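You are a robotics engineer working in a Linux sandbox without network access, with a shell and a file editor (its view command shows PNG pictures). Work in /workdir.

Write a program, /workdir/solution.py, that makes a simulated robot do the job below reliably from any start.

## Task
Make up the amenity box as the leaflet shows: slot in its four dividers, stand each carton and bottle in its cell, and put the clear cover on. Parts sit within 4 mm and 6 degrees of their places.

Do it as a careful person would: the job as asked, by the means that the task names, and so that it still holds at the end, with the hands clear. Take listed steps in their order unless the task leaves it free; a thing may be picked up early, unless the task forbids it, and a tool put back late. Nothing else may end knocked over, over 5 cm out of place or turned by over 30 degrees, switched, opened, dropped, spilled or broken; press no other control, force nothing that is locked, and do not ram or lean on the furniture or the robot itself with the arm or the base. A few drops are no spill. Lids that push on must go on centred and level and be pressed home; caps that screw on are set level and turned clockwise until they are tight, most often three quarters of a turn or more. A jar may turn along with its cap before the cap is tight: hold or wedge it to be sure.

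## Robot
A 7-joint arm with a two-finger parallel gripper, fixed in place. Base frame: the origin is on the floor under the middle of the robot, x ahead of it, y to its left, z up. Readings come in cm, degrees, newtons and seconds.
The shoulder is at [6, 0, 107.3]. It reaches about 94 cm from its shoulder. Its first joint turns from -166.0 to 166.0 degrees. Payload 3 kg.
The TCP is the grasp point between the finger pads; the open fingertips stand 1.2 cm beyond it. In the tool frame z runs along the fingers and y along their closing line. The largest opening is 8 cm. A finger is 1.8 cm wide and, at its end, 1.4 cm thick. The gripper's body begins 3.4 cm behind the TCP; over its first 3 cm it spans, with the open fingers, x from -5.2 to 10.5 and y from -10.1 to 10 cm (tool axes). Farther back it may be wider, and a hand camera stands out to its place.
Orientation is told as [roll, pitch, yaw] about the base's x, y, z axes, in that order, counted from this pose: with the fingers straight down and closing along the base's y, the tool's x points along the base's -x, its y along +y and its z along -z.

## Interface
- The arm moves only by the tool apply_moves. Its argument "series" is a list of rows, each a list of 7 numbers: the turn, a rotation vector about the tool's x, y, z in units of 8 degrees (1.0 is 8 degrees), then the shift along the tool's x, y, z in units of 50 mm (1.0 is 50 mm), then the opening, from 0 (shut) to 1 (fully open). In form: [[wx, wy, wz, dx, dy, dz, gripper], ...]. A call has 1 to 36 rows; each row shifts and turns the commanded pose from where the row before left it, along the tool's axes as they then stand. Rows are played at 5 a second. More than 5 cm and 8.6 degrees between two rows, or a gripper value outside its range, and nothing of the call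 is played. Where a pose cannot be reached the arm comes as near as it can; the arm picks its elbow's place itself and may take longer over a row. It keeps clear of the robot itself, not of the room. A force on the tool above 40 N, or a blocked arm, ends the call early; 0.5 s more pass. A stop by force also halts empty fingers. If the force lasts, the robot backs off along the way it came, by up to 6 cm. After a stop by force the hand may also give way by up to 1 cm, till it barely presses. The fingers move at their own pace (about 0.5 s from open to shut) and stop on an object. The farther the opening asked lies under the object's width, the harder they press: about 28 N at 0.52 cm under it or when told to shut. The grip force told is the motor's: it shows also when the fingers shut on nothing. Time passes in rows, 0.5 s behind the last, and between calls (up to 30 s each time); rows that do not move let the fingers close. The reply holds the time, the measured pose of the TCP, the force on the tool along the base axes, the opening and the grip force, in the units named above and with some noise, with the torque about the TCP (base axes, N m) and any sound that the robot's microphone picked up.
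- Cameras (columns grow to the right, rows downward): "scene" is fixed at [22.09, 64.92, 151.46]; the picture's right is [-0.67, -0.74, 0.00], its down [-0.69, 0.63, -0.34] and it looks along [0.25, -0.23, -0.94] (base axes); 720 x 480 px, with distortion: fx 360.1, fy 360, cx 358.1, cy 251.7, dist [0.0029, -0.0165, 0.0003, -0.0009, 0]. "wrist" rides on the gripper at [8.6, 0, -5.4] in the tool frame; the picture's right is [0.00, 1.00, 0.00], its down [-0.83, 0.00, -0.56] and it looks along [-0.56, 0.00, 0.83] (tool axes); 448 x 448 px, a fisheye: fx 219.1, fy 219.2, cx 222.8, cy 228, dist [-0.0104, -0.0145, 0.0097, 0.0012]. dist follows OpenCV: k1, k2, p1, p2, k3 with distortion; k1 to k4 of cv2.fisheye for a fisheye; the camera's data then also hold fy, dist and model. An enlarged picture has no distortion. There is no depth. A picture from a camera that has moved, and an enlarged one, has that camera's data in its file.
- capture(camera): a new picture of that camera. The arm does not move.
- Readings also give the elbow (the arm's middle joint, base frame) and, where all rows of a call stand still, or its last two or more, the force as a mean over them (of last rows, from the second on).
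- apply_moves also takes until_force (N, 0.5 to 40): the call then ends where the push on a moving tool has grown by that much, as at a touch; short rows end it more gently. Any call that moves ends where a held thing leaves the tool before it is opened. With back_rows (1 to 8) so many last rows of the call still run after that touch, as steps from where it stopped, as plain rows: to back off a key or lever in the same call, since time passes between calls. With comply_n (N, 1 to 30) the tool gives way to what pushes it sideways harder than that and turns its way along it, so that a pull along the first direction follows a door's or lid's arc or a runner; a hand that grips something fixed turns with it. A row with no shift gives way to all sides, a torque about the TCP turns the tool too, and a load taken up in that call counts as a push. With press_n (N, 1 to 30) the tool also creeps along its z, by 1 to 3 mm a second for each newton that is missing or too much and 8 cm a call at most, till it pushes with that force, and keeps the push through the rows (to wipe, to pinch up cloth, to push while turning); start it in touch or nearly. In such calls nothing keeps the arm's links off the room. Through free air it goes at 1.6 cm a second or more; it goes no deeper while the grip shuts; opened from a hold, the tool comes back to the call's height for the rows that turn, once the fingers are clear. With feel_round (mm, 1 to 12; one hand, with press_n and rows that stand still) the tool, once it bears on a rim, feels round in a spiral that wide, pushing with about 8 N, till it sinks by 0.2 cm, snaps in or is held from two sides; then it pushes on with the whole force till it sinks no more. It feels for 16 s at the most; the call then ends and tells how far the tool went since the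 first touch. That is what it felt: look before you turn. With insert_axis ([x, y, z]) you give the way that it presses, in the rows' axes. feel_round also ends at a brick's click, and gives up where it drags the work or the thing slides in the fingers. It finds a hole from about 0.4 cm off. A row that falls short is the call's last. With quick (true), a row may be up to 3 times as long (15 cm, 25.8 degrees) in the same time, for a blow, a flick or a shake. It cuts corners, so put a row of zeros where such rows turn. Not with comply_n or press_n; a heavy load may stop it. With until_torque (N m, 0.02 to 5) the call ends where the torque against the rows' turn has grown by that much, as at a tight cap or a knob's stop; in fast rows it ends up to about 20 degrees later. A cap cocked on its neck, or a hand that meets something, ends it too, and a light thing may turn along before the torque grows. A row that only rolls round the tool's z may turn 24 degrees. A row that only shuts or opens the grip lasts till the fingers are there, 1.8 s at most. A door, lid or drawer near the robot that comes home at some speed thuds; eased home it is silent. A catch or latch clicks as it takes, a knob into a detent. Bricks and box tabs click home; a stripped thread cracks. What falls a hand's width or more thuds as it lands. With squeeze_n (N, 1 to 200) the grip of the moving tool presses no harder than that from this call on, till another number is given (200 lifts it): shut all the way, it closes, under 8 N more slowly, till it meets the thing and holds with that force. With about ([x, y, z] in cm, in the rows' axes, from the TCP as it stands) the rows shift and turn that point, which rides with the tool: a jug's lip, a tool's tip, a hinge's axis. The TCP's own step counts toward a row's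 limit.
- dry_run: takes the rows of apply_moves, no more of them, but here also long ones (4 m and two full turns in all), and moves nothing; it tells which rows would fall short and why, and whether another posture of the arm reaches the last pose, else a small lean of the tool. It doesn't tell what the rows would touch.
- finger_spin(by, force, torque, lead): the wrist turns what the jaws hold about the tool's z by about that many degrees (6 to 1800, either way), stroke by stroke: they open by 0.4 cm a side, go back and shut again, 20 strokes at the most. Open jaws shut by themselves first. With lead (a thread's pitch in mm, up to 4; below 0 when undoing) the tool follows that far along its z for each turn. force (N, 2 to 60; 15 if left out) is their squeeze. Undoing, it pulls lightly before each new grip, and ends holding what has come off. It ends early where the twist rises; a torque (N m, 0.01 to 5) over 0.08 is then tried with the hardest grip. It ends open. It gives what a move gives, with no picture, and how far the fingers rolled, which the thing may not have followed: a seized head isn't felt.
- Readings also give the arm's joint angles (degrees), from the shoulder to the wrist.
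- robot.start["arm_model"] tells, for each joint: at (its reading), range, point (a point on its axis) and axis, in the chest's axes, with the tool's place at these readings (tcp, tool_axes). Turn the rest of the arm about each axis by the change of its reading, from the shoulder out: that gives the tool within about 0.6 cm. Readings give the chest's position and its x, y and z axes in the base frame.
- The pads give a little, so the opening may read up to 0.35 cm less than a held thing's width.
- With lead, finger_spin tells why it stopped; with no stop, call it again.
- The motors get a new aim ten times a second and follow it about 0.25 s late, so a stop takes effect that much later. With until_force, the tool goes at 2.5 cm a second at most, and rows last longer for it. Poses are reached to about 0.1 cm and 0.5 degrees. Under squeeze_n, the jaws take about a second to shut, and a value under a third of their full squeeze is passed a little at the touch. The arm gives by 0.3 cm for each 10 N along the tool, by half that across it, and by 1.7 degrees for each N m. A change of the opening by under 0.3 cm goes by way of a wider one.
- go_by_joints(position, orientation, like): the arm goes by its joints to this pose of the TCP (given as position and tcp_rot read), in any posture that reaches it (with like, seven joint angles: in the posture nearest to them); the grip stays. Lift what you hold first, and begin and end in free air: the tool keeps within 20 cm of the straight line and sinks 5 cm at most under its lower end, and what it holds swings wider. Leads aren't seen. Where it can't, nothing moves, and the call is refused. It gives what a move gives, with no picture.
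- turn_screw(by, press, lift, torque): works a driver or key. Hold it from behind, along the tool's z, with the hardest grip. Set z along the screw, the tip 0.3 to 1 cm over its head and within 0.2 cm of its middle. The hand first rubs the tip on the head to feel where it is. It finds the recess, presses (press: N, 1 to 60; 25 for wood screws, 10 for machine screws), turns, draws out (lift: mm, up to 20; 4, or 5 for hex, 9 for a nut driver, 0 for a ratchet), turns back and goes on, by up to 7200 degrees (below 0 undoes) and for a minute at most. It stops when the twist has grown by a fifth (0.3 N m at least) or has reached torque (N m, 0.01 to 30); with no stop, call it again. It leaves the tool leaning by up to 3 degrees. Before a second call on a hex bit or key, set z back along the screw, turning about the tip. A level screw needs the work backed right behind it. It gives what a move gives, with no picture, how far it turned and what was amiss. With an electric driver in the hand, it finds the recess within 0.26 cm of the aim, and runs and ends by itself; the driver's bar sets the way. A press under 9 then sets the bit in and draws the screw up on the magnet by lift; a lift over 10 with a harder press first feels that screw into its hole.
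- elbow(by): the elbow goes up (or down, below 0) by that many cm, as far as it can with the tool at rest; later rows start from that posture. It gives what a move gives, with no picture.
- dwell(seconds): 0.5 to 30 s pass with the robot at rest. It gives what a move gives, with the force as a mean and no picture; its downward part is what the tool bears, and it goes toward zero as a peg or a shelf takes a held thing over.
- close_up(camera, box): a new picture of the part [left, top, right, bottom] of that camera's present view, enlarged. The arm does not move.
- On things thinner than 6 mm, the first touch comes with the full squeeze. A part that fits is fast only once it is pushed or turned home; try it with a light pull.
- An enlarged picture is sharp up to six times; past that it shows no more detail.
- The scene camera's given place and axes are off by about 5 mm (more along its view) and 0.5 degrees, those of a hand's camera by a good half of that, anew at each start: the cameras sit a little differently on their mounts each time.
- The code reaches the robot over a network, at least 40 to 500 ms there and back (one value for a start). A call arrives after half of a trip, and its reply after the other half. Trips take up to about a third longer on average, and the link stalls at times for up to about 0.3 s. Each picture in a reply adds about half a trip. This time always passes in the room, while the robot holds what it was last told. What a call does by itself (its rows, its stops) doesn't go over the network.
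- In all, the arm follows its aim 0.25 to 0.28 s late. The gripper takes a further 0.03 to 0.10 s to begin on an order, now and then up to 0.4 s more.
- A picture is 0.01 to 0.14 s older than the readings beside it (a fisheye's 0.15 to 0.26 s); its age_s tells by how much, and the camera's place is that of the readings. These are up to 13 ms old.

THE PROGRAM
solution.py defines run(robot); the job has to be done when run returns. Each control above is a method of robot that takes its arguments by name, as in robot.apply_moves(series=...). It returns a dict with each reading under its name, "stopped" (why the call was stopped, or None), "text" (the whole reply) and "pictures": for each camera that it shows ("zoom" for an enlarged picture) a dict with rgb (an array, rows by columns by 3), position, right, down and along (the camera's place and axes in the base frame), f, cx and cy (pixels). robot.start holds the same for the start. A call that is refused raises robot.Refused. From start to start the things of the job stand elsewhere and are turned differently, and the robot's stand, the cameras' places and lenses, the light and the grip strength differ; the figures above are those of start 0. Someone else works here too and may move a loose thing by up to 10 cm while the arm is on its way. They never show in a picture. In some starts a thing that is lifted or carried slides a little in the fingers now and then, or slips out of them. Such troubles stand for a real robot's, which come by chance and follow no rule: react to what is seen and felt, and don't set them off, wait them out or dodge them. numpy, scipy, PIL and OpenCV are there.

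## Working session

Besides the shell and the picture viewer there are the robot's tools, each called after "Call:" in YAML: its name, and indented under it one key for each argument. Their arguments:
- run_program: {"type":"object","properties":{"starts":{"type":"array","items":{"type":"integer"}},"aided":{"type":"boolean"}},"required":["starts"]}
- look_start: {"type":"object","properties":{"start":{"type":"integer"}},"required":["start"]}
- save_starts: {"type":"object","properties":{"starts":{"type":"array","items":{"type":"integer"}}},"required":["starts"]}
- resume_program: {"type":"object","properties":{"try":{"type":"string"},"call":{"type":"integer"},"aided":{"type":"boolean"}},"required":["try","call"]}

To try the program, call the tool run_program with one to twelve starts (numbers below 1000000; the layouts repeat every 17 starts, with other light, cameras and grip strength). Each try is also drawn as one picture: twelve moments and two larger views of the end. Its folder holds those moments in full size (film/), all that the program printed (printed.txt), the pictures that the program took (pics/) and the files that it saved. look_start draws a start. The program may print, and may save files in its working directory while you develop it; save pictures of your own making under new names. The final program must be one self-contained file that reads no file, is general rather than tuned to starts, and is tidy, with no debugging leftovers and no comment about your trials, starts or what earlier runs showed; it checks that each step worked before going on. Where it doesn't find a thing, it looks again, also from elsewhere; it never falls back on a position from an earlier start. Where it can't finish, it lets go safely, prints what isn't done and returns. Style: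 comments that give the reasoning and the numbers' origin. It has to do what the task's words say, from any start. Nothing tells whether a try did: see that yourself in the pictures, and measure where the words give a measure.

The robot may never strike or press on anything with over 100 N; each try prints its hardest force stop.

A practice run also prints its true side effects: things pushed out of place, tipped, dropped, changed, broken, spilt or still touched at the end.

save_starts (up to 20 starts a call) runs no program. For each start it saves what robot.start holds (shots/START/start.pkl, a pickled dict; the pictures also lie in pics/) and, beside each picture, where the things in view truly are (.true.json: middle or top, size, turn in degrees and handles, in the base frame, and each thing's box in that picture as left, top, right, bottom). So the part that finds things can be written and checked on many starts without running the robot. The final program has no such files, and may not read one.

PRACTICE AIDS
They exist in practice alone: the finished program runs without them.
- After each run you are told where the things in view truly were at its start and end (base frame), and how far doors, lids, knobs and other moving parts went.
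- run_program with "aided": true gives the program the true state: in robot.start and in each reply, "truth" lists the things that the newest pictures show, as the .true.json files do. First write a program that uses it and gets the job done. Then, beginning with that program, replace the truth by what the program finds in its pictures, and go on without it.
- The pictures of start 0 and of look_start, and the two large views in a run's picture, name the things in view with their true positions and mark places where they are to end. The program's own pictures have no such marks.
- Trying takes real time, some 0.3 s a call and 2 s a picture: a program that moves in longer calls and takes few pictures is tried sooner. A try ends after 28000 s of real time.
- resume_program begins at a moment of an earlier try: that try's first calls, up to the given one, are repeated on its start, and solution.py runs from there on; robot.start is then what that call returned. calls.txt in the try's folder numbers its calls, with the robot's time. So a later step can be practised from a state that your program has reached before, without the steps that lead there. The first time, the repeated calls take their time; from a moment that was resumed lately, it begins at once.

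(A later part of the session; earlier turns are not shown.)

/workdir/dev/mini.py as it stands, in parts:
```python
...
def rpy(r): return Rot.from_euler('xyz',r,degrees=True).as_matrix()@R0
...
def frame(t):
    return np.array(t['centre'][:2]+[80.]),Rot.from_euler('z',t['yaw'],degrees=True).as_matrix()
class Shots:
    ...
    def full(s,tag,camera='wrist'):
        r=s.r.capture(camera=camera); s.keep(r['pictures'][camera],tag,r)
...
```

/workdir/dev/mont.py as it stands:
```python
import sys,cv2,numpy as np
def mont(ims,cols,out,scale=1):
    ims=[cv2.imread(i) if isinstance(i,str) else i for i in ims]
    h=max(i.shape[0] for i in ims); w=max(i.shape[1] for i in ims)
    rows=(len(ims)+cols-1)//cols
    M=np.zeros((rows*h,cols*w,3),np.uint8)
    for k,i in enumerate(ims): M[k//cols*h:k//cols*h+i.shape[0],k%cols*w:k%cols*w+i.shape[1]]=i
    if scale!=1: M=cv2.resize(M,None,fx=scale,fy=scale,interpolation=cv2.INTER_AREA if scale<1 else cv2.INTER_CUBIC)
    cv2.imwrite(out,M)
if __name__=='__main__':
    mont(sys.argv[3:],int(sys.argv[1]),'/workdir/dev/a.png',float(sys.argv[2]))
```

View /workdir/dev/a.png

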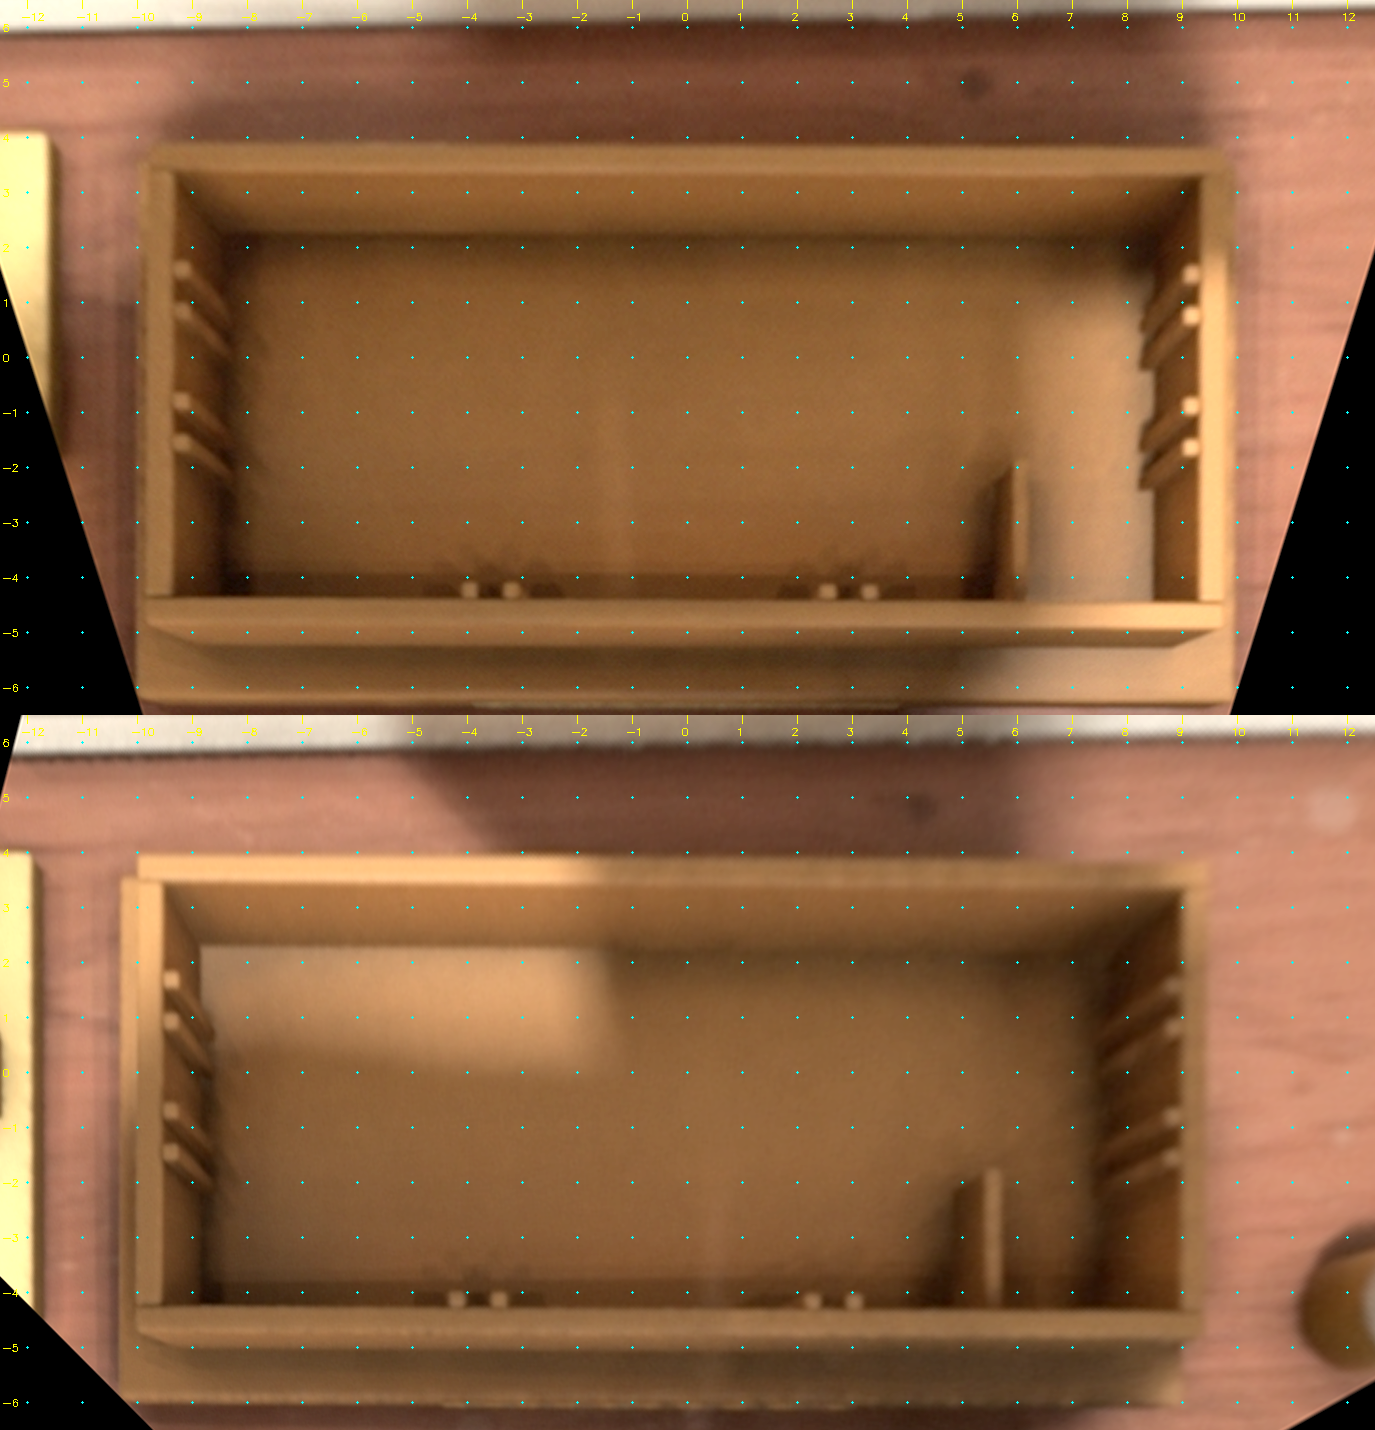

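```bash
cd /workdir/dev; cat > t1.py <<'E'
import pickle,numpy as np
from mini import *
np.set_printoptions(precision=3,suppress=True,linewidth=150)
L=pickle.load(open('/workdir/runs/005_start2/shots.pkl','rb'))
seen=set();A_=[];b=[];rows=[]
for s in L:
    k=tuple(s['tcp'])
    if k in seen: continue
    seen.add(k)
    R=rpy(s['rot']); A=np.array([s['right'],s['down'],s['along']]).T
    Rm=Rot.from_euler('xyz',[-34.26,0,90],degrees=True).as_matrix()
    Rt=A@Rm.T
    A_.append(np.c_[Rt,np.eye(3)]); b.append(s['position']-s['tcp'])
    rows.append((s['tag'],np.round(s['tcp']),s['rot'],Rt.T@(s['position']-s['tcp']),np.degrees(Rot.from_matrix(Rt@R.T).as_rotvec())))
for r in rows[:22]: print(*r)
A_=np.vstack(A_);b=np.concatenate(b)
x=np.linalg.lstsq(A_,b,rcond=None)[0]; print(x,(A_@x-b).reshape(-1,3).std(0))
E
python3 t1.py
```

```text
box0 [58. 55. 98.] [0.0, -0.2, 44.0] [ 8.759 -0.011 -5.338] [-0.019 -0.002 -0.028]
box1 [59. 55. 91.] [0.0, -0.1, 44.0] [ 8.746  0.035 -5.338] [ 0.056 -0.063 -0.017]
box2 [55. 60. 90.] [0.0, -0.2, 44.0] [ 8.751 -0.028 -5.339] [-0.006  0.007 -0.012]
box3 [64. 52. 90.] [0.0, -0.2, 43.9] [ 8.767 -0.021 -5.338] [-0.019  0.008  0.045]
box4 [58. 54. 92.] [0.1, 0.0, -46.1] [ 8.691 -0.024 -5.339] [0.067 0.031 0.027]
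box5 [54. 58. 90.] [0.1, 0.0, -46.0] [ 8.711 -0.041 -5.302] [ 0.058  0.018 -0.042]
box6 [63. 48. 90.] [0.1, 0.0, -46.1] [ 8.717 -0.027 -5.352] [0.052 0.02  0.013]
box7 [60. 52. 94.] [0.0, -0.1, -1.1] [ 8.757 -0.05  -5.292] [ 0.076 -0.05  -0.059]
box8 [58. 54. 94.] [-0.2, 0.1, 89.3] [ 8.722  0.04  -5.333] [-0.015 -0.069 -0.057]
box9 [58. 54. 92.] [-0.1, 0.2, 134.0] [ 8.729  0.057 -5.325] [ 0.037 -0.08  -0.042]
box10 [61. 50. 90.] [-0.1, 0.2, 134.0] [ 8.699  0.055 -5.349] [ 0.052 -0.069 -0.056]
box11 [52. 60. 90.] [-0.1, 0.2, 134.0] [ 8.738  0.035 -5.331] [ 0.015 -0.1   -0.051]
box12 [55. 56. 92.] [5.2, 14.6, 83.3] [ 8.754  0.006 -5.324] [-0.013 -0.01   0.003]
box13 [54. 52. 88.] [6.0, -35.1, 78.3] [ 8.757  0.027 -5.35 ] [-0.007 -0.061 -0.046]
box14 [55. 56. 92.] [27.2, -10.2, 81.0] [ 8.729  0.009 -5.341] [ 0.027 -0.053 -0.025]
box15 [55. 56. 92.] [-16.7, -10.4, 80.9] [ 8.724 -0.001 -5.355] [-0.004 -0.022 -0.046]
rack0 [36. 54. 95.] [5.2, -10.3, 80.9] [ 8.78   0.043 -5.345] [ 0.005 -0.027  0.018]
rack1 [39. 59. 92.] [5.2, -10.3, 80.9] [ 8.783  0.019 -5.323] [-0.024 -0.023  0.001]
rack2 [36. 52. 91.] [5.2, -10.3, 80.9] [ 8.776  0.023 -5.341] [ 0.029 -0.037  0.022]
rack3 [40. 54. 93.] [-6.3, -9.6, 142.0] [ 8.727  0.042 -5.32 ] [ 0.041 -0.088 -0.037]
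rack4 [35. 53. 93.] [-10.4, -5.1, 171.9] [ 8.704  0.036 -5.322] [ 0.017 -0.047  0.032]
rack5 [38. 52. 93.] [11.7, -0.9, 21.6] [ 8.765 -0.029 -5.333] [ 0.039 -0.035 -0.016]
[ 8.714  0.003 -5.331 -0.029 -0.032 -0.002] [0.015 0.017 0.014]
```

```bash
mkdir -p /workdir/src; cd /workdir/src; cat > 10_geometry.py <<'E'
import itertools

import cv2
import numpy as np
from scipy import ndimage
from scipy.spatial.transform import Rotation

# ----------------------------------------------------------------------------------------------
# Poses: 4x4 matrices, lengths in cm, angles in degrees unless a name says otherwise.
# ----------------------------------------------------------------------------------------------

X, Y, Z = np.eye(3)


def pose(position=(0, 0, 0), axes=None):
    T = np.eye(4)
    T[:3, 3] = position
    if axes is not None:
        T[:3, :3] = axes
    return T


def shift(x=0.0, y=0.0, z=0.0):
    return pose((x, y, z))


def turn(axis, degrees):
    return pose(axes=Rotation.from_rotvec(np.radians(degrees) * np.asarray(axis, float)).as_matrix())


def twist(v):
    """The pose for a shift v[:3] and a rotation vector v[3:] (radians)."""
    return pose(v[:3], cv2.Rodrigues(np.asarray(v[3:], float))[0])


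def untwist(T):
    return np.r_[T[:3, 3], Rotation.from_matrix(T[:3, :3]).as_rotvec()]


def inverse(T):
    return pose(-T[:3, :3].T @ T[:3, 3], T[:3, :3].T)


def apply(T, points):
    return np.asarray(points, float) @ T[:3, :3].T + T[:3, 3]


def unit(v):
    return v / np.maximum(np.linalg.norm(v, axis=-1, keepdims=True), 1e-9)


def wrap(degrees, period=360.0):
    return (degrees + period / 2) % period - period / 2


def heading(v):
    return float(np.degrees(np.arctan2(v[1], v[0])))


def angle(a, b):
    return float(np.degrees(np.arccos(np.clip(unit(np.asarray(a, float)) @ unit(np.asarray(b, float)), -1, 1))))


def gap(A, B):
    """Distance and angle between two poses."""
    v = untwist(inverse(A) @ B)
    return float(np.linalg.norm(v[:3])), float(np.degrees(np.linalg.norm(v[3:])))


def between(A, B, share):
    """The pose that far along the straight line and the shortest turn from A to B."""
    return A @ twist(share * untwist(inverse(A) @ B))


def spread(*axes):
    """All combinations of the given values, one to a row."""
    return np.stack(np.meshgrid(*axes, indexing="ij"), -1).reshape(-1, len(axes))
E
cat > 20_shape.py <<'E'
# ----------------------------------------------------------------------------------------------
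# Shapes: solids made of blocks and of cylinders on their z axis, with sample points on the edges.
# ----------------------------------------------------------------------------------------------

ROUNDING = 0.05  # radius of the parts' edges, as measured in close-ups


def block(x, y, z):
    """A block from three ranges; a single number stands for a width centred on zero."""
    return np.array([(-v / 2, v / 2) if np.isscalar(v) else sorted(v) for v in (x, y, z)], float).T


class Shape:
    def __init__(self, blocks=(), cylinders=(), stripes=(), clear=False, floor=None, pitch=0.9):
        """cylinders: (radius, bottom, top); stripes: printed rectangles, as blocks without height;
        clear: the blocks hide nothing; floor: edges at this height are left out, since the contact
        shadow blurs them."""
        self.blocks = np.array(blocks, float).reshape(-1, 2, 3)
        self.cylinders = list(cylinders)
        self.clear = clear
        round_hulls = [block(2 * r, 2 * r, (z0, z1)) for r, z0, z1 in cylinders]
        self.hulls = np.array(list(self.blocks) + round_hulls)
        self.low, self.high = self.hulls[:, 0].min(0), self.hulls[:, 1].max(0)
        self.middle, self.size = (self.low + self.high) / 2, self.high - self.low
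        self.corners = spread(*zip(self.low, self.high))
        rows = [row for b in self.blocks for row in self._block_edges(b, pitch)]
        rows += [row for c in cylinders for row in self._rims(*c)]
        rows = [r for r in rows if self._exposed(r[0], r[2], r[3]) and (floor is None or r[0][2] > floor + 0.01)]
        for low, high in stripes:
            for y in (low[1], high[1]):
                rows += [(np.array([x, y, high[2]]), X, Z, Z, half) for x, half in self._cuts(low[0], high[0], pitch)]
        self.point, self.tangent, self.face_a, self.face_b, self.half = map(np.array, zip(*rows))

    @staticmethod
    def _cuts(start, end, pitch):
        """Middles and half lengths of the pieces of an edge; its rounded ends are left out."""
        start, end = start + 0.08, end - 0.08
        n = max(1, round((end - start) / pitch))
        half = (end - start) / n / 2
        return [(start + (2 * i + 1) * half, half) for i in range(n)]

    def _block_edges(self, limits, pitch):
        for along in range(3):
            a, b = (along + 1) % 3, (along + 2) % 3
            for i, j in itertools.product((0, 1), repeat=2):
                for place, half in self._cuts(*limits[:, along], pitch):
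                    p = np.zeros(3)
                    p[[along, a, b]] = place, limits[i, a], limits[j, b]
                    yield p, np.eye(3)[along], np.eye(3)[a] * (2 * i - 1), np.eye(3)[b] * (2 * j - 1), half

    @staticmethod
    def _rims(radius, bottom, top, n=20):
        for a in np.arange(n) * 2 * np.pi / n:
            out = np.array([np.cos(a), np.sin(a), 0])
            for z, sign in ((bottom, -1), (top, 1)):
                yield radius * out + z * Z, np.cross(Z, out), out, sign * Z, 0.1 * radius

    def _exposed(self, p, a, b):
        """False for an edge that lies against another solid of the shape."""
        return not self.contains(p + 0.03 * np.array([a + b, a - b, b - a])).any()

    def contains(self, points, margin=0.0):
        p = points[:, None]
        inside = ((p > self.blocks[:, 0] - margin) & (p < self.blocks[:, 1] + margin)).all(2).any(1)
        for r, z0, z1 in self.cylinders:
            inside |= ((np.hypot(points[:, 0], points[:, 1]) < r + margin)
                       & (points[:, 2] > z0 - margin) & (points[:, 2] < z1 + margin))
        return inside

    def hides(self, eye, points, margin):
        """Which points lie behind the shape, grown by margin, as seen from eye (all in its frame)."""
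        ray = points - eye
        ray = np.where(np.abs(ray) < 1e-9, 1e-9, ray)
        hidden = np.zeros(len(points), bool)
        if len(self.blocks) and not self.clear:
            t0 = (self.blocks[:, 0] - margin - eye) / ray[:, None]
            t1 = (self.blocks[:, 1] + margin - eye) / ray[:, None]
            enter, leave = np.minimum(t0, t1).max(2), np.maximum(t0, t1).min(2)
            hidden |= ((enter < leave) & (enter < 1) & (leave > 0)).any(1)
        for r, z0, z1 in self.cylinders:
            a, b = (ray[:, :2] ** 2).sum(1), ray[:, :2] @ eye[:2]
            root = np.sqrt(np.maximum(b * b - a * (eye[:2] @ eye[:2] - (r + margin) ** 2), 0))
            t0, t1 = (z0 - margin - eye[2]) / ray[:, 2], (z1 + margin - eye[2]) / ray[:, 2]
            enter = np.maximum((-b - root) / a, np.minimum(t0, t1))
            leave = np.minimum((-b + root) / a, np.maximum(t0, t1))
            hidden |= (enter < leave) & (enter < 1) & (leave > 0)
        return hidden

    def edges(self, eye):
        """Points, tangents and half lengths of the edge pieces that show from eye, and their numbers."""
        sight = unit(eye - self.point)
        see_a, see_b = (sight * self.face_a).sum(1), (sight * self.face_b).sum(1)
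        # A rounded edge shows as a crease halfway round its fillet, or as an outline where the sight grazes it.
        middle = unit(self.face_a + self.face_b)
        graze = unit(np.cross(self.tangent, sight))
        graze *= np.sign((graze * middle).sum(1))[:, None]
        bulge = np.where(((see_a > 0) & (see_b > 0))[:, None], middle, graze)
        printed = (self.face_a * self.face_b).sum(1) > 0.5
        point = self.point + ROUNDING * (bulge - self.face_a - self.face_b) * ~printed[:, None]
        index = np.flatnonzero(self.clear | (np.maximum(see_a, see_b) > 0.1))
        point, tangent, half = [point[index]], [self.tangent[index]], [self.half[index]]
        reach = np.hypot(eye[0], eye[1])
        for r, z0, z1 in self.cylinders:
            if reach > 1.2 * r:
                for sign, (z, h) in itertools.product((1, -1), self._cuts(z0, z1, 0.4)):
                    a = np.arctan2(eye[1], eye[0]) + sign * np.arccos(r / reach)
                    point.append([[r * np.cos(a), r * np.sin(a), z]])
                    tangent.append([Z])
                    half.append([h])
        point, tangent, half = np.concatenate(point), np.concatenate(tangent), np.concatenate(half)
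        index = np.r_[index, np.full(len(point) - len(index), -1)]
        shown = ~self.hides(eye, point, -ROUNDING * 0.9)
        return point[shown], tangent[shown], half[shown], index[shown]
E
cat > /workdir/dev/lib.py <<'E'
import glob,sys,pickle,json
sys.path.insert(0,'/workdir/dev')
for _f in sorted(glob.glob('/workdir/src/*.py')):
    exec(compile(open(_f).read(),_f,'exec'))
from mont import mont
np.set_printoptions(precision=3,suppress=True,linewidth=170)
def bright(rgb):
    im=rgb[:,:,::-1].astype(np.float32)
    return np.clip((im/max(np.percentile(im,99.5),60))**.8*250,0,255).astype(np.uint8).copy()
E
```

```text
(no output)
```

```bash
cd /workdir/src; cat > 30_view.py <<'E'
# ----------------------------------------------------------------------------------------------
# Pictures, and the fit of a shape's edges to them.
# ----------------------------------------------------------------------------------------------


class Mount:
    """How a camera truly sits, relative to the place and axes that it reports."""

    def __init__(self):
        self.fix = np.eye(4)


class View:
    def __init__(self, picture, mount, hand=None, opening=None):
        """hand, opening: the tool's pose and the jaws' width, for a picture from the wrist."""
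        self.rgb, self.mount, self.hand, self.opening = picture["rgb"], mount, hand, opening
        axes = np.array([picture["right"], picture["down"], picture["along"]]).T
        self.told = pose(picture["position"], Rotation.from_matrix(axes).as_matrix())
        self.focal = np.array([picture["f"], picture.get("fy", picture["f"])], float)
        self.centre = np.array([picture["cx"], picture["cy"]], float)
        self.model = picture.get("model")
        self.dist = np.asarray(picture.get("dist", ()), float)
        self.size = np.array(self.rgb.shape[1::-1])
        # In logarithms an edge is as strong in the hand's shadow as in the light; 12 tames dark grain.
        self.log = cv2.GaussianBlur(np.log(self.rgb.astype(np.float32) + 12), (0, 0), 0.7)

    @property
    def pose(self):
        return self.told @ self.mount.fix

    def pixels(self, points):
        """Pixels of points given in the camera's frame."""
        xy, z = points[..., :2], points[..., 2:]
        if self.model == "fisheye":
            r = np.maximum(np.linalg.norm(xy, axis=-1, keepdims=True), 1e-9)
            a = np.minimum(np.arctan2(r, z), 1.5)
            xy = xy / r * a * np.polyval(np.r_[self.dist[::-1], 1], a * a)
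        else:
            xy = xy / np.maximum(z, 1e-3)
            if self.model:
                k1, k2, p1, p2, k3 = self.dist
                r2 = np.minimum((xy ** 2).sum(-1, keepdims=True), 3.0)  # the polynomial folds back farther out
                xy = (xy * (1 + r2 * (k1 + r2 * (k2 + r2 * k3))) + r2 * [p2, p1]
                      + 2 * xy * (xy @ [p2, p1])[..., None])
        return xy * self.focal + self.centre

    def project(self, points):
        return self.pixels(apply(inverse(self.pose), points))

    def inside(self, pixels, border=2):
        ok = ((pixels >= border) & (pixels <= self.size - 1 - border)).all(-1)
        if self.model == "fisheye":  # the lens's picture is a disc that just fits the frame
            ok &= np.linalg.norm(pixels - self.size / 2, axis=-1) < self.size[0] / 2 - border
        return ok

    def sample(self, image, pixels):
        flat = pixels.reshape(-1, 2).astype(np.float32)
        # remap takes no more than 32766 rows or columns
        grid = np.resize(flat, (-(-len(flat) // 512), 512, 2))
        out = cv2.remap(image, grid, None, cv2.INTER_LINEAR, borderMode=cv2.BORDER_REPLICATE)
        return out.reshape((-1,) + image.shape[2:])[:len(flat)].reshape(pixels.shape[:-1] + image.shape[2:])

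    def shows(self, points, others=(), margin=0.1):
        """Which points are in the picture, and behind neither the hand nor the other (shape, pose) pairs."""
        eye = self.pose[:3, 3]
        ok = self.inside(self.project(points))
        solids = list(others)
        if self.hand is not None:
            solids.append((hand_shape(self.opening), self.hand))
        for shape, T in solids:
            back = inverse(T)
            ok[ok] = ~shape.hides(apply(back, eye), apply(back, points[ok]), margin)
        return ok


class Track:
    """The edges found in one view within reach (cm) of where a shape at pose T would show its own."""

    STEPS = 4  # candidate edges kept for each piece

    def __init__(self, view, shape, T, reach, others=()):
        self.view = view
        to_camera = inverse(view.pose) @ T
        point, tangent, half, index = shape.edges(inverse(to_camera)[:3, 3])
        shown = view.shows(apply(T, point), others, 0.1 + reach / 4)
        ends = [view.pixels(apply(to_camera, point + s * half[:, None] * tangent)) for s in (-1, 1)]
        length = np.linalg.norm(ends[1] - ends[0], axis=1)
        shown &= length > 1.0
        self.point, self.index, self.count = point[shown], index[shown], int(shown.sum())
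        if not self.count:
            return
        along = (ends[1] - ends[0])[shown]
        self.normal = unit(along[:, ::-1] * [1, -1])
        seen = apply(to_camera, self.point)
        middle = view.pixels(seen)
        self.base = (middle * self.normal).sum(1)
        self.scale = view.focal[0] / np.maximum(np.linalg.norm(seen, axis=1) if view.model else seen[:, 2], 1)
        # Profiles across each piece, averaged along it against the grain.
        self.span = int(np.clip(reach * np.median(self.scale), 3, 70)) + 2
        across = np.arange(-self.span, self.span + 1)
        grid = (middle[:, None, None] + across[:, None, None] * self.normal[:, None, None]
                + np.linspace(-0.4, 0.4, 5)[:, None] * along[:, None, None])
        slope = np.gradient(view.sample(view.log, grid).mean(2), axis=1)
        strength = np.linalg.norm(slope, axis=2) * view.inside(grid[:, :, 2])
        left, mid, right = strength[:, :-2], strength[:, 1:-1], strength[:, 2:]
        peak = np.where((mid > left) & (mid >= right) & (left * right > 0), mid, 0)
        offset = across[1:-1] + 0.5 * (left - right) / np.minimum(left - 2 * mid + right, -1e-9)
        # 0.03 a pixel is about the weakest true edge (a wall's top against its side); grain stays under 0.01.
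        self.ridge = peak ** 2 / (peak ** 2 + 0.03 ** 2)
        best = np.argsort(-peak, axis=1)[:, :self.STEPS]
        self.found = self.base[:, None] + np.take_along_axis(offset, best, 1)
        self.weight = np.take_along_axis(self.ridge * np.sqrt(peak / (peak.max(1, keepdims=True) + 1e-9)), best, 1)

    def across(self, to_camera):
        return (self.view.pixels(apply(to_camera, self.point)) * self.normal).sum(-1)

    def misses(self, across, blur):
        """How far (pixels) each piece is from the edges within about blur (cm), how sure that is, and
        the spread that its miss is judged by."""
        sigma = np.hypot(blur * self.scale, 0.6)
        miss = self.found - across[:, None]
        like = self.weight * np.exp(-0.5 * (miss / sigma[:, None]) ** 2)
        total = like.sum(1)
        return (like * miss).sum(1) / (total + 1e-9), total / (total + 0.15), sigma

    def votes(self, to_cameras, blur):
        """For many candidate poses at once, the summed strength of the edges that the pieces fall on."""
        seen = np.einsum("kij,nj->kni", to_cameras[:, :3, :3], self.point) + to_cameras[:, None, :3, 3]
        place = (self.view.pixels(seen) * self.normal).sum(-1) - self.base + self.span - 1
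        width = max(1.0, blur * np.median(self.scale))
        ridge = ndimage.grey_dilation(self.ridge, size=(1, 2 * int(width) + 1))
        ridge = np.pad(ndimage.gaussian_filter1d(ridge, width / 2, axis=1), ((0, 0), (1, 1)))
        return ridge[np.arange(self.count), np.clip(np.rint(place).astype(int) + 1, 0, ridge.shape[1] - 1)].sum(1)


def adjust(tracks, placer, prior, blurs, start=None):
    """Gauss-Newton for the parameters x under which the tracks' edges fit; placer(x) gives each track's
    shape-to-camera pose. prior is the spread of x about zero. The edges are matched ever more narrowly,
    by blurs (cm). Returns x, its covariance and the share of the pieces that found an edge."""
    prior = np.asarray(prior, float)
    x = np.zeros(len(prior)) if start is None else np.array(start, float)

    def predict(values):
        return [t.across(T) for t, T in zip(tracks, placer(values))]

    at = np.concatenate(predict(x))
    slopes = np.stack([(np.concatenate(predict(x + 1e-4 * e)) - at) / 1e-4 for e in np.eye(len(x))], 1)
    for blur in np.repeat(blurs, 3):
        miss, sure, sigma = map(np.concatenate, zip(*[t.misses(a, blur) for t, a in zip(tracks, predict(x))]))
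        weighted = slopes * (sure / sigma ** 2)[:, None]
        information = weighted.T @ slopes + np.diag(prior ** -2)
        x += np.linalg.solve(information, weighted.T @ miss - x / prior ** 2)
    return x, np.linalg.inv(information), float(sure.mean())
E
cat > 25_parts.py <<'E'
def hand_shape(opening, _c={}):
    k=round(opening,1)
    if k not in _c:
        h=k/2
        _c[k]=Shape([block(2.0,(s*h,s*(h+1.5)),(-1.2,1.25)) for s in (1,-1)]+[block(2.2,(s*(h+.3),s*(h+2.7)),(-3.4,-.5)) for s in (1,-1)]+[block(5.0,20.4,(-9,-3.5))],pitch=30)
    return _c[k]
E
cat > /workdir/dev/model.py <<'E'
from lib import *
from mini import rpy
def load(path,pred,mount):
    L=pickle.load(open(path,'rb')); V=[]
    for s in L:
        if pred(s['tag']):
            v=View(s,mount,pose(s['tcp'],rpy(s['rot'])),s['width']); v.tag=s['tag']; V.append(v)
    return V
def draw(v,items,k=1,tr=None):
    im=bright(v.rgb)
    if k!=1: im=cv2.resize(im,None,fx=k,fy=k,interpolation=cv2.INTER_CUBIC)
    for shape,T in items:
        p,t,h,i=shape.edges(apply(inverse(T),v.pose[:3,3]))
        ok=v.shows(apply(T,p),[o for o in items if o[1] is not T])
        a=(v.project(apply(T,p-.5*h[:,None]*t))+.5)*k-.5; b=(v.project(apply(T,p+.5*h[:,None]*t))+.5)*k-.5
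        for x,y in zip(a[ok],b[ok]): cv2.line(im,tuple(np.rint(x*16).astype(int)),tuple(np.rint(y*16).astype(int)),(255,255,0),1,cv2.LINE_AA,4)
    cv2.putText(im,getattr(v,'tag',''),(4,14),0,.5,(0,255,255),1)
    return im
def fit_dims(V,make,dims,T,mount,free,sched,fit_cam=True,pose_prior=(1,1,.3,1e-6,1e-6,.05),others=(),dp=.2):
    dims=dict(dims)
    for reach,blurs in sched:
        sh=make(dims); tr=[Track(v,sh,T,reach,others) for v in V]; tr=[t for t in tr if t.count]
        # point derivatives
        D=[]
        for k in free:
            d=dict(dims); d[k]+=1e-4; s2=make(d); assert len(s2.point)==len(sh.point),k
            dd=[]
            for t in tr:
                eye=apply(inverse(T),t.view.pose[:3,3]); p2,_,_,i2=s2.edges(eye)
                j=np.argmin(np.linalg.norm(t.point[:,None]-p2[None],axis=2),1); g=(p2[j]-t.point)/1e-4
                g[np.abs(g).max(1)>5]=0; dd.append(g)
            D.append(dd)
        P0=[t.point.copy() for t in tr]; fix=mount.fix.copy()
        def placer(x):
            for j,t in enumerate(tr): t.point=P0[j]+sum(x[12+i]*D[i][j] for i in range(len(free)))
            F=inverse(fix@twist(x[6:12])); B=T@twist(x[:6])
            return [F@inverse(t.view.told)@B for t in tr]
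        c=1 if fit_cam else 1e-6
        x,cov,share=adjust(tr,placer,[*pose_prior,.5*c,.5*c,.5*c,.01*c,.01*c,.01*c]+[dp]*len(free),blurs)
        res=[t.misses(t.across(M),blurs[-1]) for t,M in zip(tr,placer(x))]
        rms=np.sqrt(sum((r[1]*(r[0]/t.scale)**2).sum() for r,t in zip(res,tr))/sum(r[1].sum() for r in res))
        T=T@twist(x[:6]); mount.fix=fix@twist(x[6:12])
        for i,k in enumerate(free): dims[k]+=x[12+i]
        u=untwist(mount.fix)
        print(f'share {share:.2f} rms {rms:.4f} T',T[:3,3],round(heading(T[:3,0]),2),'fix',u[:3],np.degrees(u[3:]))
    if free: print({k:(round(float(dims[k]),3),round(float(np.sqrt(cov[12+i,12+i])),3)) for i,k in enumerate(free)})
    return dims,T
def make_box(d):
    il,iw,w,f,h=d['il'],d['iw'],d['w'],d['f'],d['h']
    B=[block(d['L'],d['W'],(0,f))]
    for s in (1,-1):
        B.append(block(il+2*w,(s*iw/2,s*(iw/2+w)),(f,h)))
        B.append(block((s*il/2,s*(il/2+w)),iw,(f,h)))
        for y in (d['y1'],d['y2']):
            for q in (1,-1): B.append(block((s*il/2,s*(il/2-d['rd'])),(y+q*d['g']/2,y+q*(d['g']/2+d['rw'])),(f,d['rh'])))
    for x in (d['x1'],d['x2']):
        for q in (1,-1): B.append(block((x+q*d['g']/2,x+q*(d['g']/2+d['rw'])),(-iw/2,-iw/2+d['rd']),(f,d['rh'])))
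    B.append(block((d['px']-d['pw']/2,d['px']+d['pw']/2),(-iw/2,d['py']),(f,d['ph'])))
    return Shape(B,floor=0)
E
cd /workdir/dev; cat > t2.py <<'E'
from model import *
m=Mount()
V=load('/workdir/runs/005_start2/shots.pkl',lambda t:t.startswith('box'),m)
d=dict(L=22.8,W=11.2,il=19.25,iw=8.0,w=.5,f=.6,h=3.4,y1=1.7,y2=-.8,g=.5,rw=.3,rd=.3,rh=3.4,x1=-3.7,x2=3.0,px=6.5,pw=.25,py=-1.3,ph=2.2)
T=shift(58.3,54.7,80)@turn(Z,-46)
W=[v for v in V if '_' not in v.tag]
d,T=fit_dims(W,make_box,d,T,m,[],[(1.0,[.5,.3]),(.8,[.3,.2]),(.5,[.2,.1])],pose_prior=(.05,.05,.05,1e-6,1e-6,.01))
d,T=fit_dims(V,make_box,d,T,m,list(d),[(.5,[.2,.1]),(.3,[.1,.05]),(.2,[.05,.03]),(.15,[.03,.02])])
pickle.dump((d,T,m.fix),open('box.pkl','wb'))
mont([draw(v,[(make_box(d),T)],1.1) for v in V if v.tag in ('box1','box2_-9','box3_9','box6_9','box7','box12_9')],3,'a.png')
E
time python3 t2.py
```

```text
share 0.87 rms 0.1108 T [58.291 54.698 79.932] -46.38 fix [ 0.072  0.131 -0.232] [-0.839 -0.308 -0.058]
share 0.85 rms 0.0771 T [58.285 54.67  79.901] -46.14 fix [ 0.026  0.352 -0.284] [-0.37  -0.176 -0.162]
share 0.78 rms 0.0708 T [58.279 54.635 79.918] -46.12 fix [-0.015  0.455 -0.306] [-0.031 -0.068 -0.14 ]
share 0.81 rms 0.0536 T [58.275 54.645 80.075] -46.16 fix [-0.027  0.476 -0.306] [ 0.037 -0.072 -0.133]
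share 0.78 rms 0.0447 T [58.269 54.638 80.152] -46.17 fix [-0.038  0.486 -0.306] [ 0.046 -0.053 -0.101]
share 0.76 rms 0.0424 T [58.269 54.637 80.15 ] -46.17 fix [-0.036  0.484 -0.305] [ 0.052 -0.065 -0.102]
share 0.73 rms 0.0415 T [58.272 54.638 80.142] -46.17 fix [-0.039  0.479 -0.302] [ 0.046 -0.062 -0.098]
{'L': (22.968, 0.007), 'W': (11.269, 0.005), 'il': (19.179, 0.004), 'iw': (7.981, 0.003), 'w': (0.513, 0.001), 'f': (0.813, 0.095), 'h': (3.222, 0.095), 'y1': (1.735, 0.002), 'y2': (-0.718, 0.002), 'g': (0.436, 0.003), 'rw': (0.341, 0.002), 'rd': (0.291, 0.002), 'rh': (3.234, 0.095), 'x1': (-3.652, 0.003), 'x2': (3.049, 0.003), 'px': (6.35, 0.004), 'pw': (0.029, 0.006), 'py': (-1.051, 0.005), 'ph': (2.429, 0.095)}
real	0m22.432s
user	0m22.074s
sys	0m0.954s
```

View /workdir/dev/a.png

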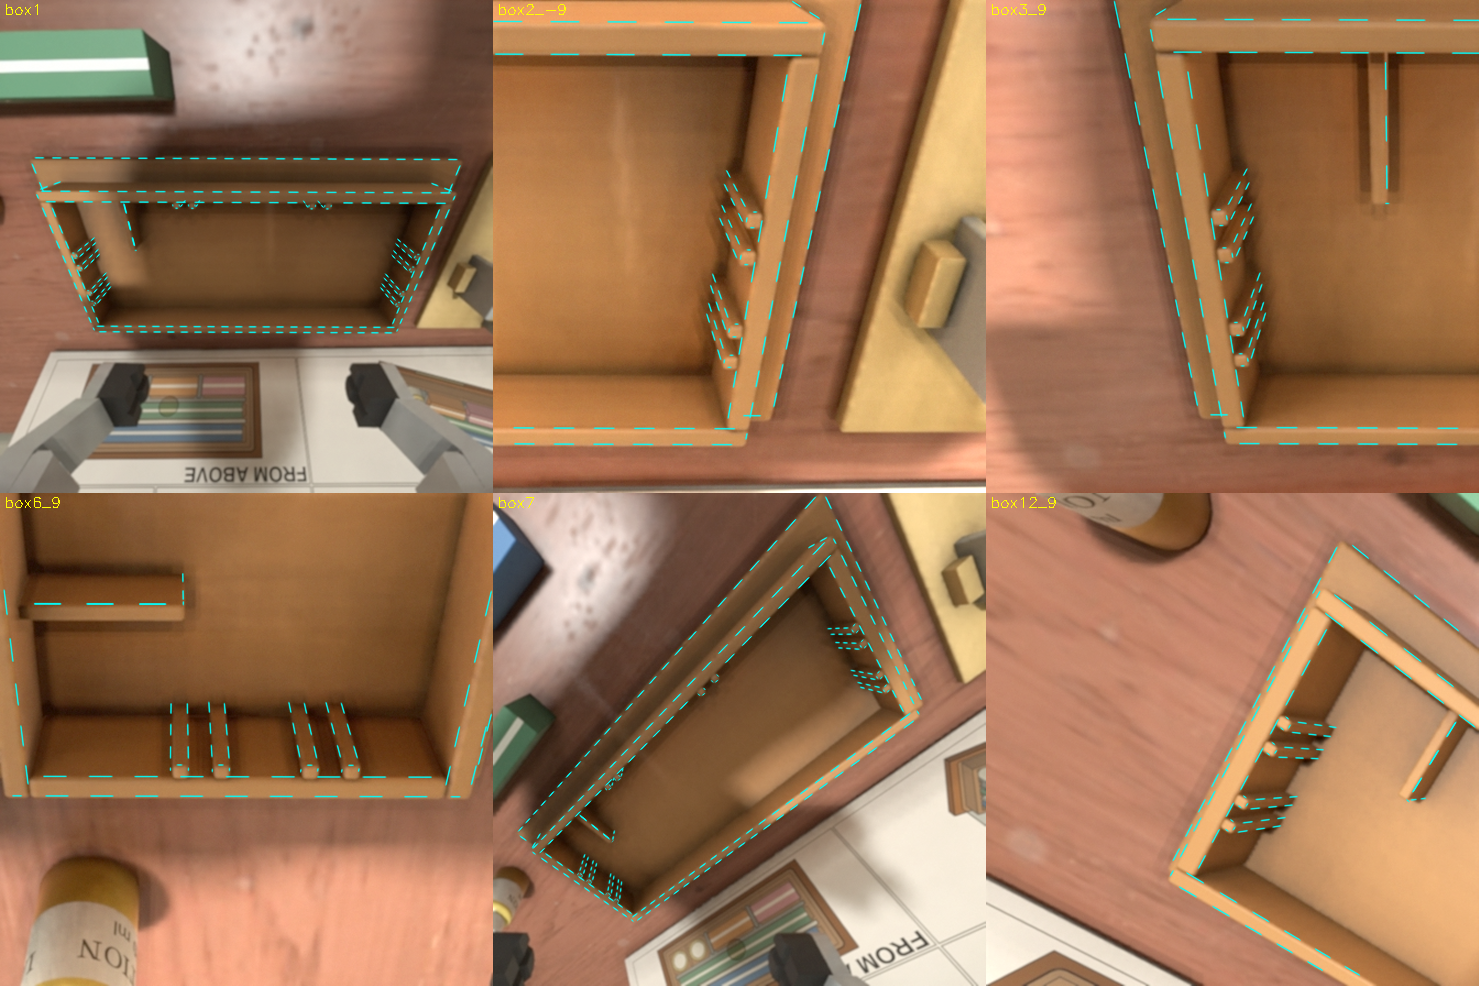

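```bash
cd /workdir/dev; cat > t3.py <<'E'
from model import *
m=Mount()
V=load('/workdir/runs/005_start2/shots.pkl',lambda t:t.startswith('box'),m)
d,T,m.fix=pickle.load(open('box.pkl','rb'))
T[2,3]=80; d.update(f=1.0,h=3.4,rh=3.4,pw=.3,px=6.5,ph=2.5,g=.5,rw=.3,py=-1.2)
free=[k for k in d if k not in('h',)]
d,T=fit_dims(V,make_box,d,T,m,free,[(.25,[.05,.03]),(.15,[.03,.02]),(.12,[.02,.015])])
pickle.dump((d,T,m.fix),open('box2.pkl','wb'))
sh=make_box(d)
for k in range(16):
    W=[v for v in V if v.tag.split('_')[0]==f'box{k}']
    tr=[Track(v,sh,T,.2) for v in W]; tr=[t for t in tr if t.count]
    out=[]
    for pr in ([1,1,1e-6,1e-6,1e-6,.1],[1,1,1,1e-6,1e-6,.1],[1,1,1,.1,.1,.1]):
        pl=lambda x:[inverse(t.view.pose)@T@twist(x) for t in tr]
        x,cov,share=adjust(tr,pl,pr,[.05,.03,.015])
        res=[t.misses(t.across(M),.015) for t,M in zip(tr,pl(x))]
        rms=np.sqrt(sum((r[1]*(r[0]/t.scale)**2).sum() for r,t in zip(res,tr))/sum(r[1].sum() for r in res))
        out.append(np.r_[x[:3]*10,np.degrees(x[3:])][np.array(pr)>.01])
    print(k,round(heading(-W[0].hand[:3,0])),*out,round(share,2),round(rms,3))
E
time python3 t3.py
```

```text
share 0.76 rms 0.0422 T [58.27  54.636 79.968] -46.16 fix [-0.035  0.484 -0.304] [ 0.056 -0.068 -0.105]
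share 0.73 rms 0.0416 T [58.272 54.637 79.963] -46.17 fix [-0.038  0.48  -0.301] [ 0.052 -0.064 -0.1  ]
share 0.71 rms 0.0414 T [58.274 54.638 79.961] -46.17 fix [-0.041  0.477 -0.299] [ 0.044 -0.057 -0.1  ]
{'L': (22.99, 0.006), 'W': (11.282, 0.004), 'il': (19.179, 0.004), 'iw': (7.98, 0.002), 'w': (0.513, 0.001), 'f': (0.973, 0.005), 'y1': (1.734, 0.002), 'y2': (-0.718, 0.002), 'g': (0.437, 0.003), 'rw': (0.34, 0.002), 'rd': (0.29, 0.002), 'rh': (3.413, 0.003), 'x1': (-3.652, 0.003), 'x2': (3.048, 0.003), 'px': (6.494, 0.003), 'pw': (0.317, 0.005), 'py': (-1.054, 0.004), 'ph': (2.614, 0.006)}
0 44 [-0.008  0.035 -0.02 ] [-0.012  0.     0.113 -0.024] [0.001 0.04  0.105 0.07  0.111 0.013] 0.72 0.025
1 44 [-0.202  0.    -0.023] [-0.214 -0.076  0.21  -0.028] [-0.207 -0.15   0.239 -0.128  0.048 -0.013] 0.75 0.027
2 44 [ 0.007  0.054 -0.068] [ 0.035 -0.049  0.256 -0.087] [ 0.031  0.026  0.201  0.123  0.028 -0.081] 0.68 0.066
3 44 [ 0.003 -0.008  0.028] [-0.007 -0.045  0.09   0.032] [ 0.005 -0.082  0.096 -0.08  -0.066  0.006] 0.67 0.057
4 -46 [-0.055 -0.003  0.035] [-0.04  -0.    -0.04   0.035] [-0.021 -0.019 -0.111 -0.085 -0.07   0.025] 0.71 0.027
5 -46 [-0.005  0.013 -0.096] [ 0.122  0.027 -0.313 -0.092] [ 0.034 -0.095 -0.339 -0.405  0.081 -0.1  ] 0.76 0.028
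6 -46 [ 0.133 -0.055  0.058] [ 0.026 -0.102  0.305  0.073] [ 0.1   -0.168  0.089 -0.369 -0.225  0.028] 0.74 0.048
7 -1 [-0.004 -0.137  0.009] [-0.042 -0.059 -0.286 -0.002] [-0.031 -0.094 -0.275 -0.061  0.029  0.007] 0.75 0.028
8 89 [-0.514  0.112 -0.004] [-0.481  0.065  0.151 -0.005] [-0.452  0.168  0.002  0.134  0.234  0.057] 0.73 0.026
9 134 [ 0.146 -0.063 -0.013] [ 0.117 -0.058 -0.106 -0.014] [ 0.114 -0.074 -0.12  -0.052  0.006 -0.01 ] 0.73 0.023
10 134 [-0.058  0.069  0.012] [-0.017  0.062  0.115  0.013] [ 0.048 -0.007  0.102 -0.256 -0.035  0.001] 0.73 0.027
11 134 [ 0.071 -0.118 -0.043] [ 0.052 -0.111 -0.069 -0.04 ] [ 0.028 -0.146 -0.126 -0.162  0.075 -0.022] 0.72 0.05
12 83 [ 0.065 -0.063  0.021] [ 0.069 -0.055 -0.038  0.022] [ 0.073  0.007 -0.054  0.13   0.008  0.024] 0.73 0.03
13 78 [ 0.13  -0.335 -0.074] [ 0.084 -0.147 -0.053 -0.042] [ 0.04  -0.006 -0.119 -0.     0.106  0.044] 0.58 0.085
14 81 [ 0.126  0.006 -0.029] [ 0.134 -0.002  0.023 -0.028] [ 0.155  0.087 -0.156  0.056  0.198  0.041] 0.68 0.059
15 81 [0.104 0.009 0.005] [ 0.109  0.027 -0.036  0.007] [ 0.092  0.057 -0.038  0.053 -0.044 -0.015] 0.73 0.027
real	0m14.913s
user	0m15.313s
sys	0m0.356s
```

```bash
cd /workdir/dev; cat > t4.py <<'E'
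from model import *
m=Mount()
_,_,m.fix=pickle.load(open('box2.pkl','rb'))
V=load('/workdir/runs/005_start2/shots.pkl',lambda t:t.startswith('fingers'),m)
ims=[]
for v in V[1:4]:
    h=v.opening/2; H=v.hand; v.hand=None
    sh=Shape([block(1.8,(s*h,s*(h+.85)),(-.9,.9)) for s in (1,-1)])
    ims.append(draw(v,[(sh,H)],1.15)); print(v.opening, untwist(inverse(H)@v.pose))
V=load('/workdir/runs/005_start2/shots.pkl',lambda t:t.startswith('rack'),m)
T=shift(42.9,65.6,80)@turn(Z,44)
def make_rack(d):
    B=[block(20,10,(0,.6))]
    B.append(block(19.1,(3.5-.2,3.5+.2),(.6,3.8)))
    B.append(block(19.1,(-.2,.2),(.6,3.8)))
    for x in (-3.65,3.05):
        for q in (1,-1): B.append(block((x+q*.25,x+q*.55),(-.5,-.2),(.6,3.8)))
    for x in (-5,5):
        B.append(block((x-1.5,x+1.5),(-3.7,-3.3),(.6,3.8)))
    return Shape(B,floor=0)
for v in V:
    if v.tag in('rack3','rack5','rack1_0'): ims.append(draw(v,[(make_rack({}),T)],1.15))
mont(ims,3,'a.png')
E
time python3 t4.py
```

```text
3.97 [ 8.507  0.023 -5.857 -0.465 -0.47   1.518]
1.97 [ 8.507  0.023 -5.857 -0.465 -0.47   1.518]
0.42 [ 8.507  0.023 -5.857 -0.465 -0.47   1.518]
real	0m1.528s
user	0m1.214s
sys	0m0.463s
```

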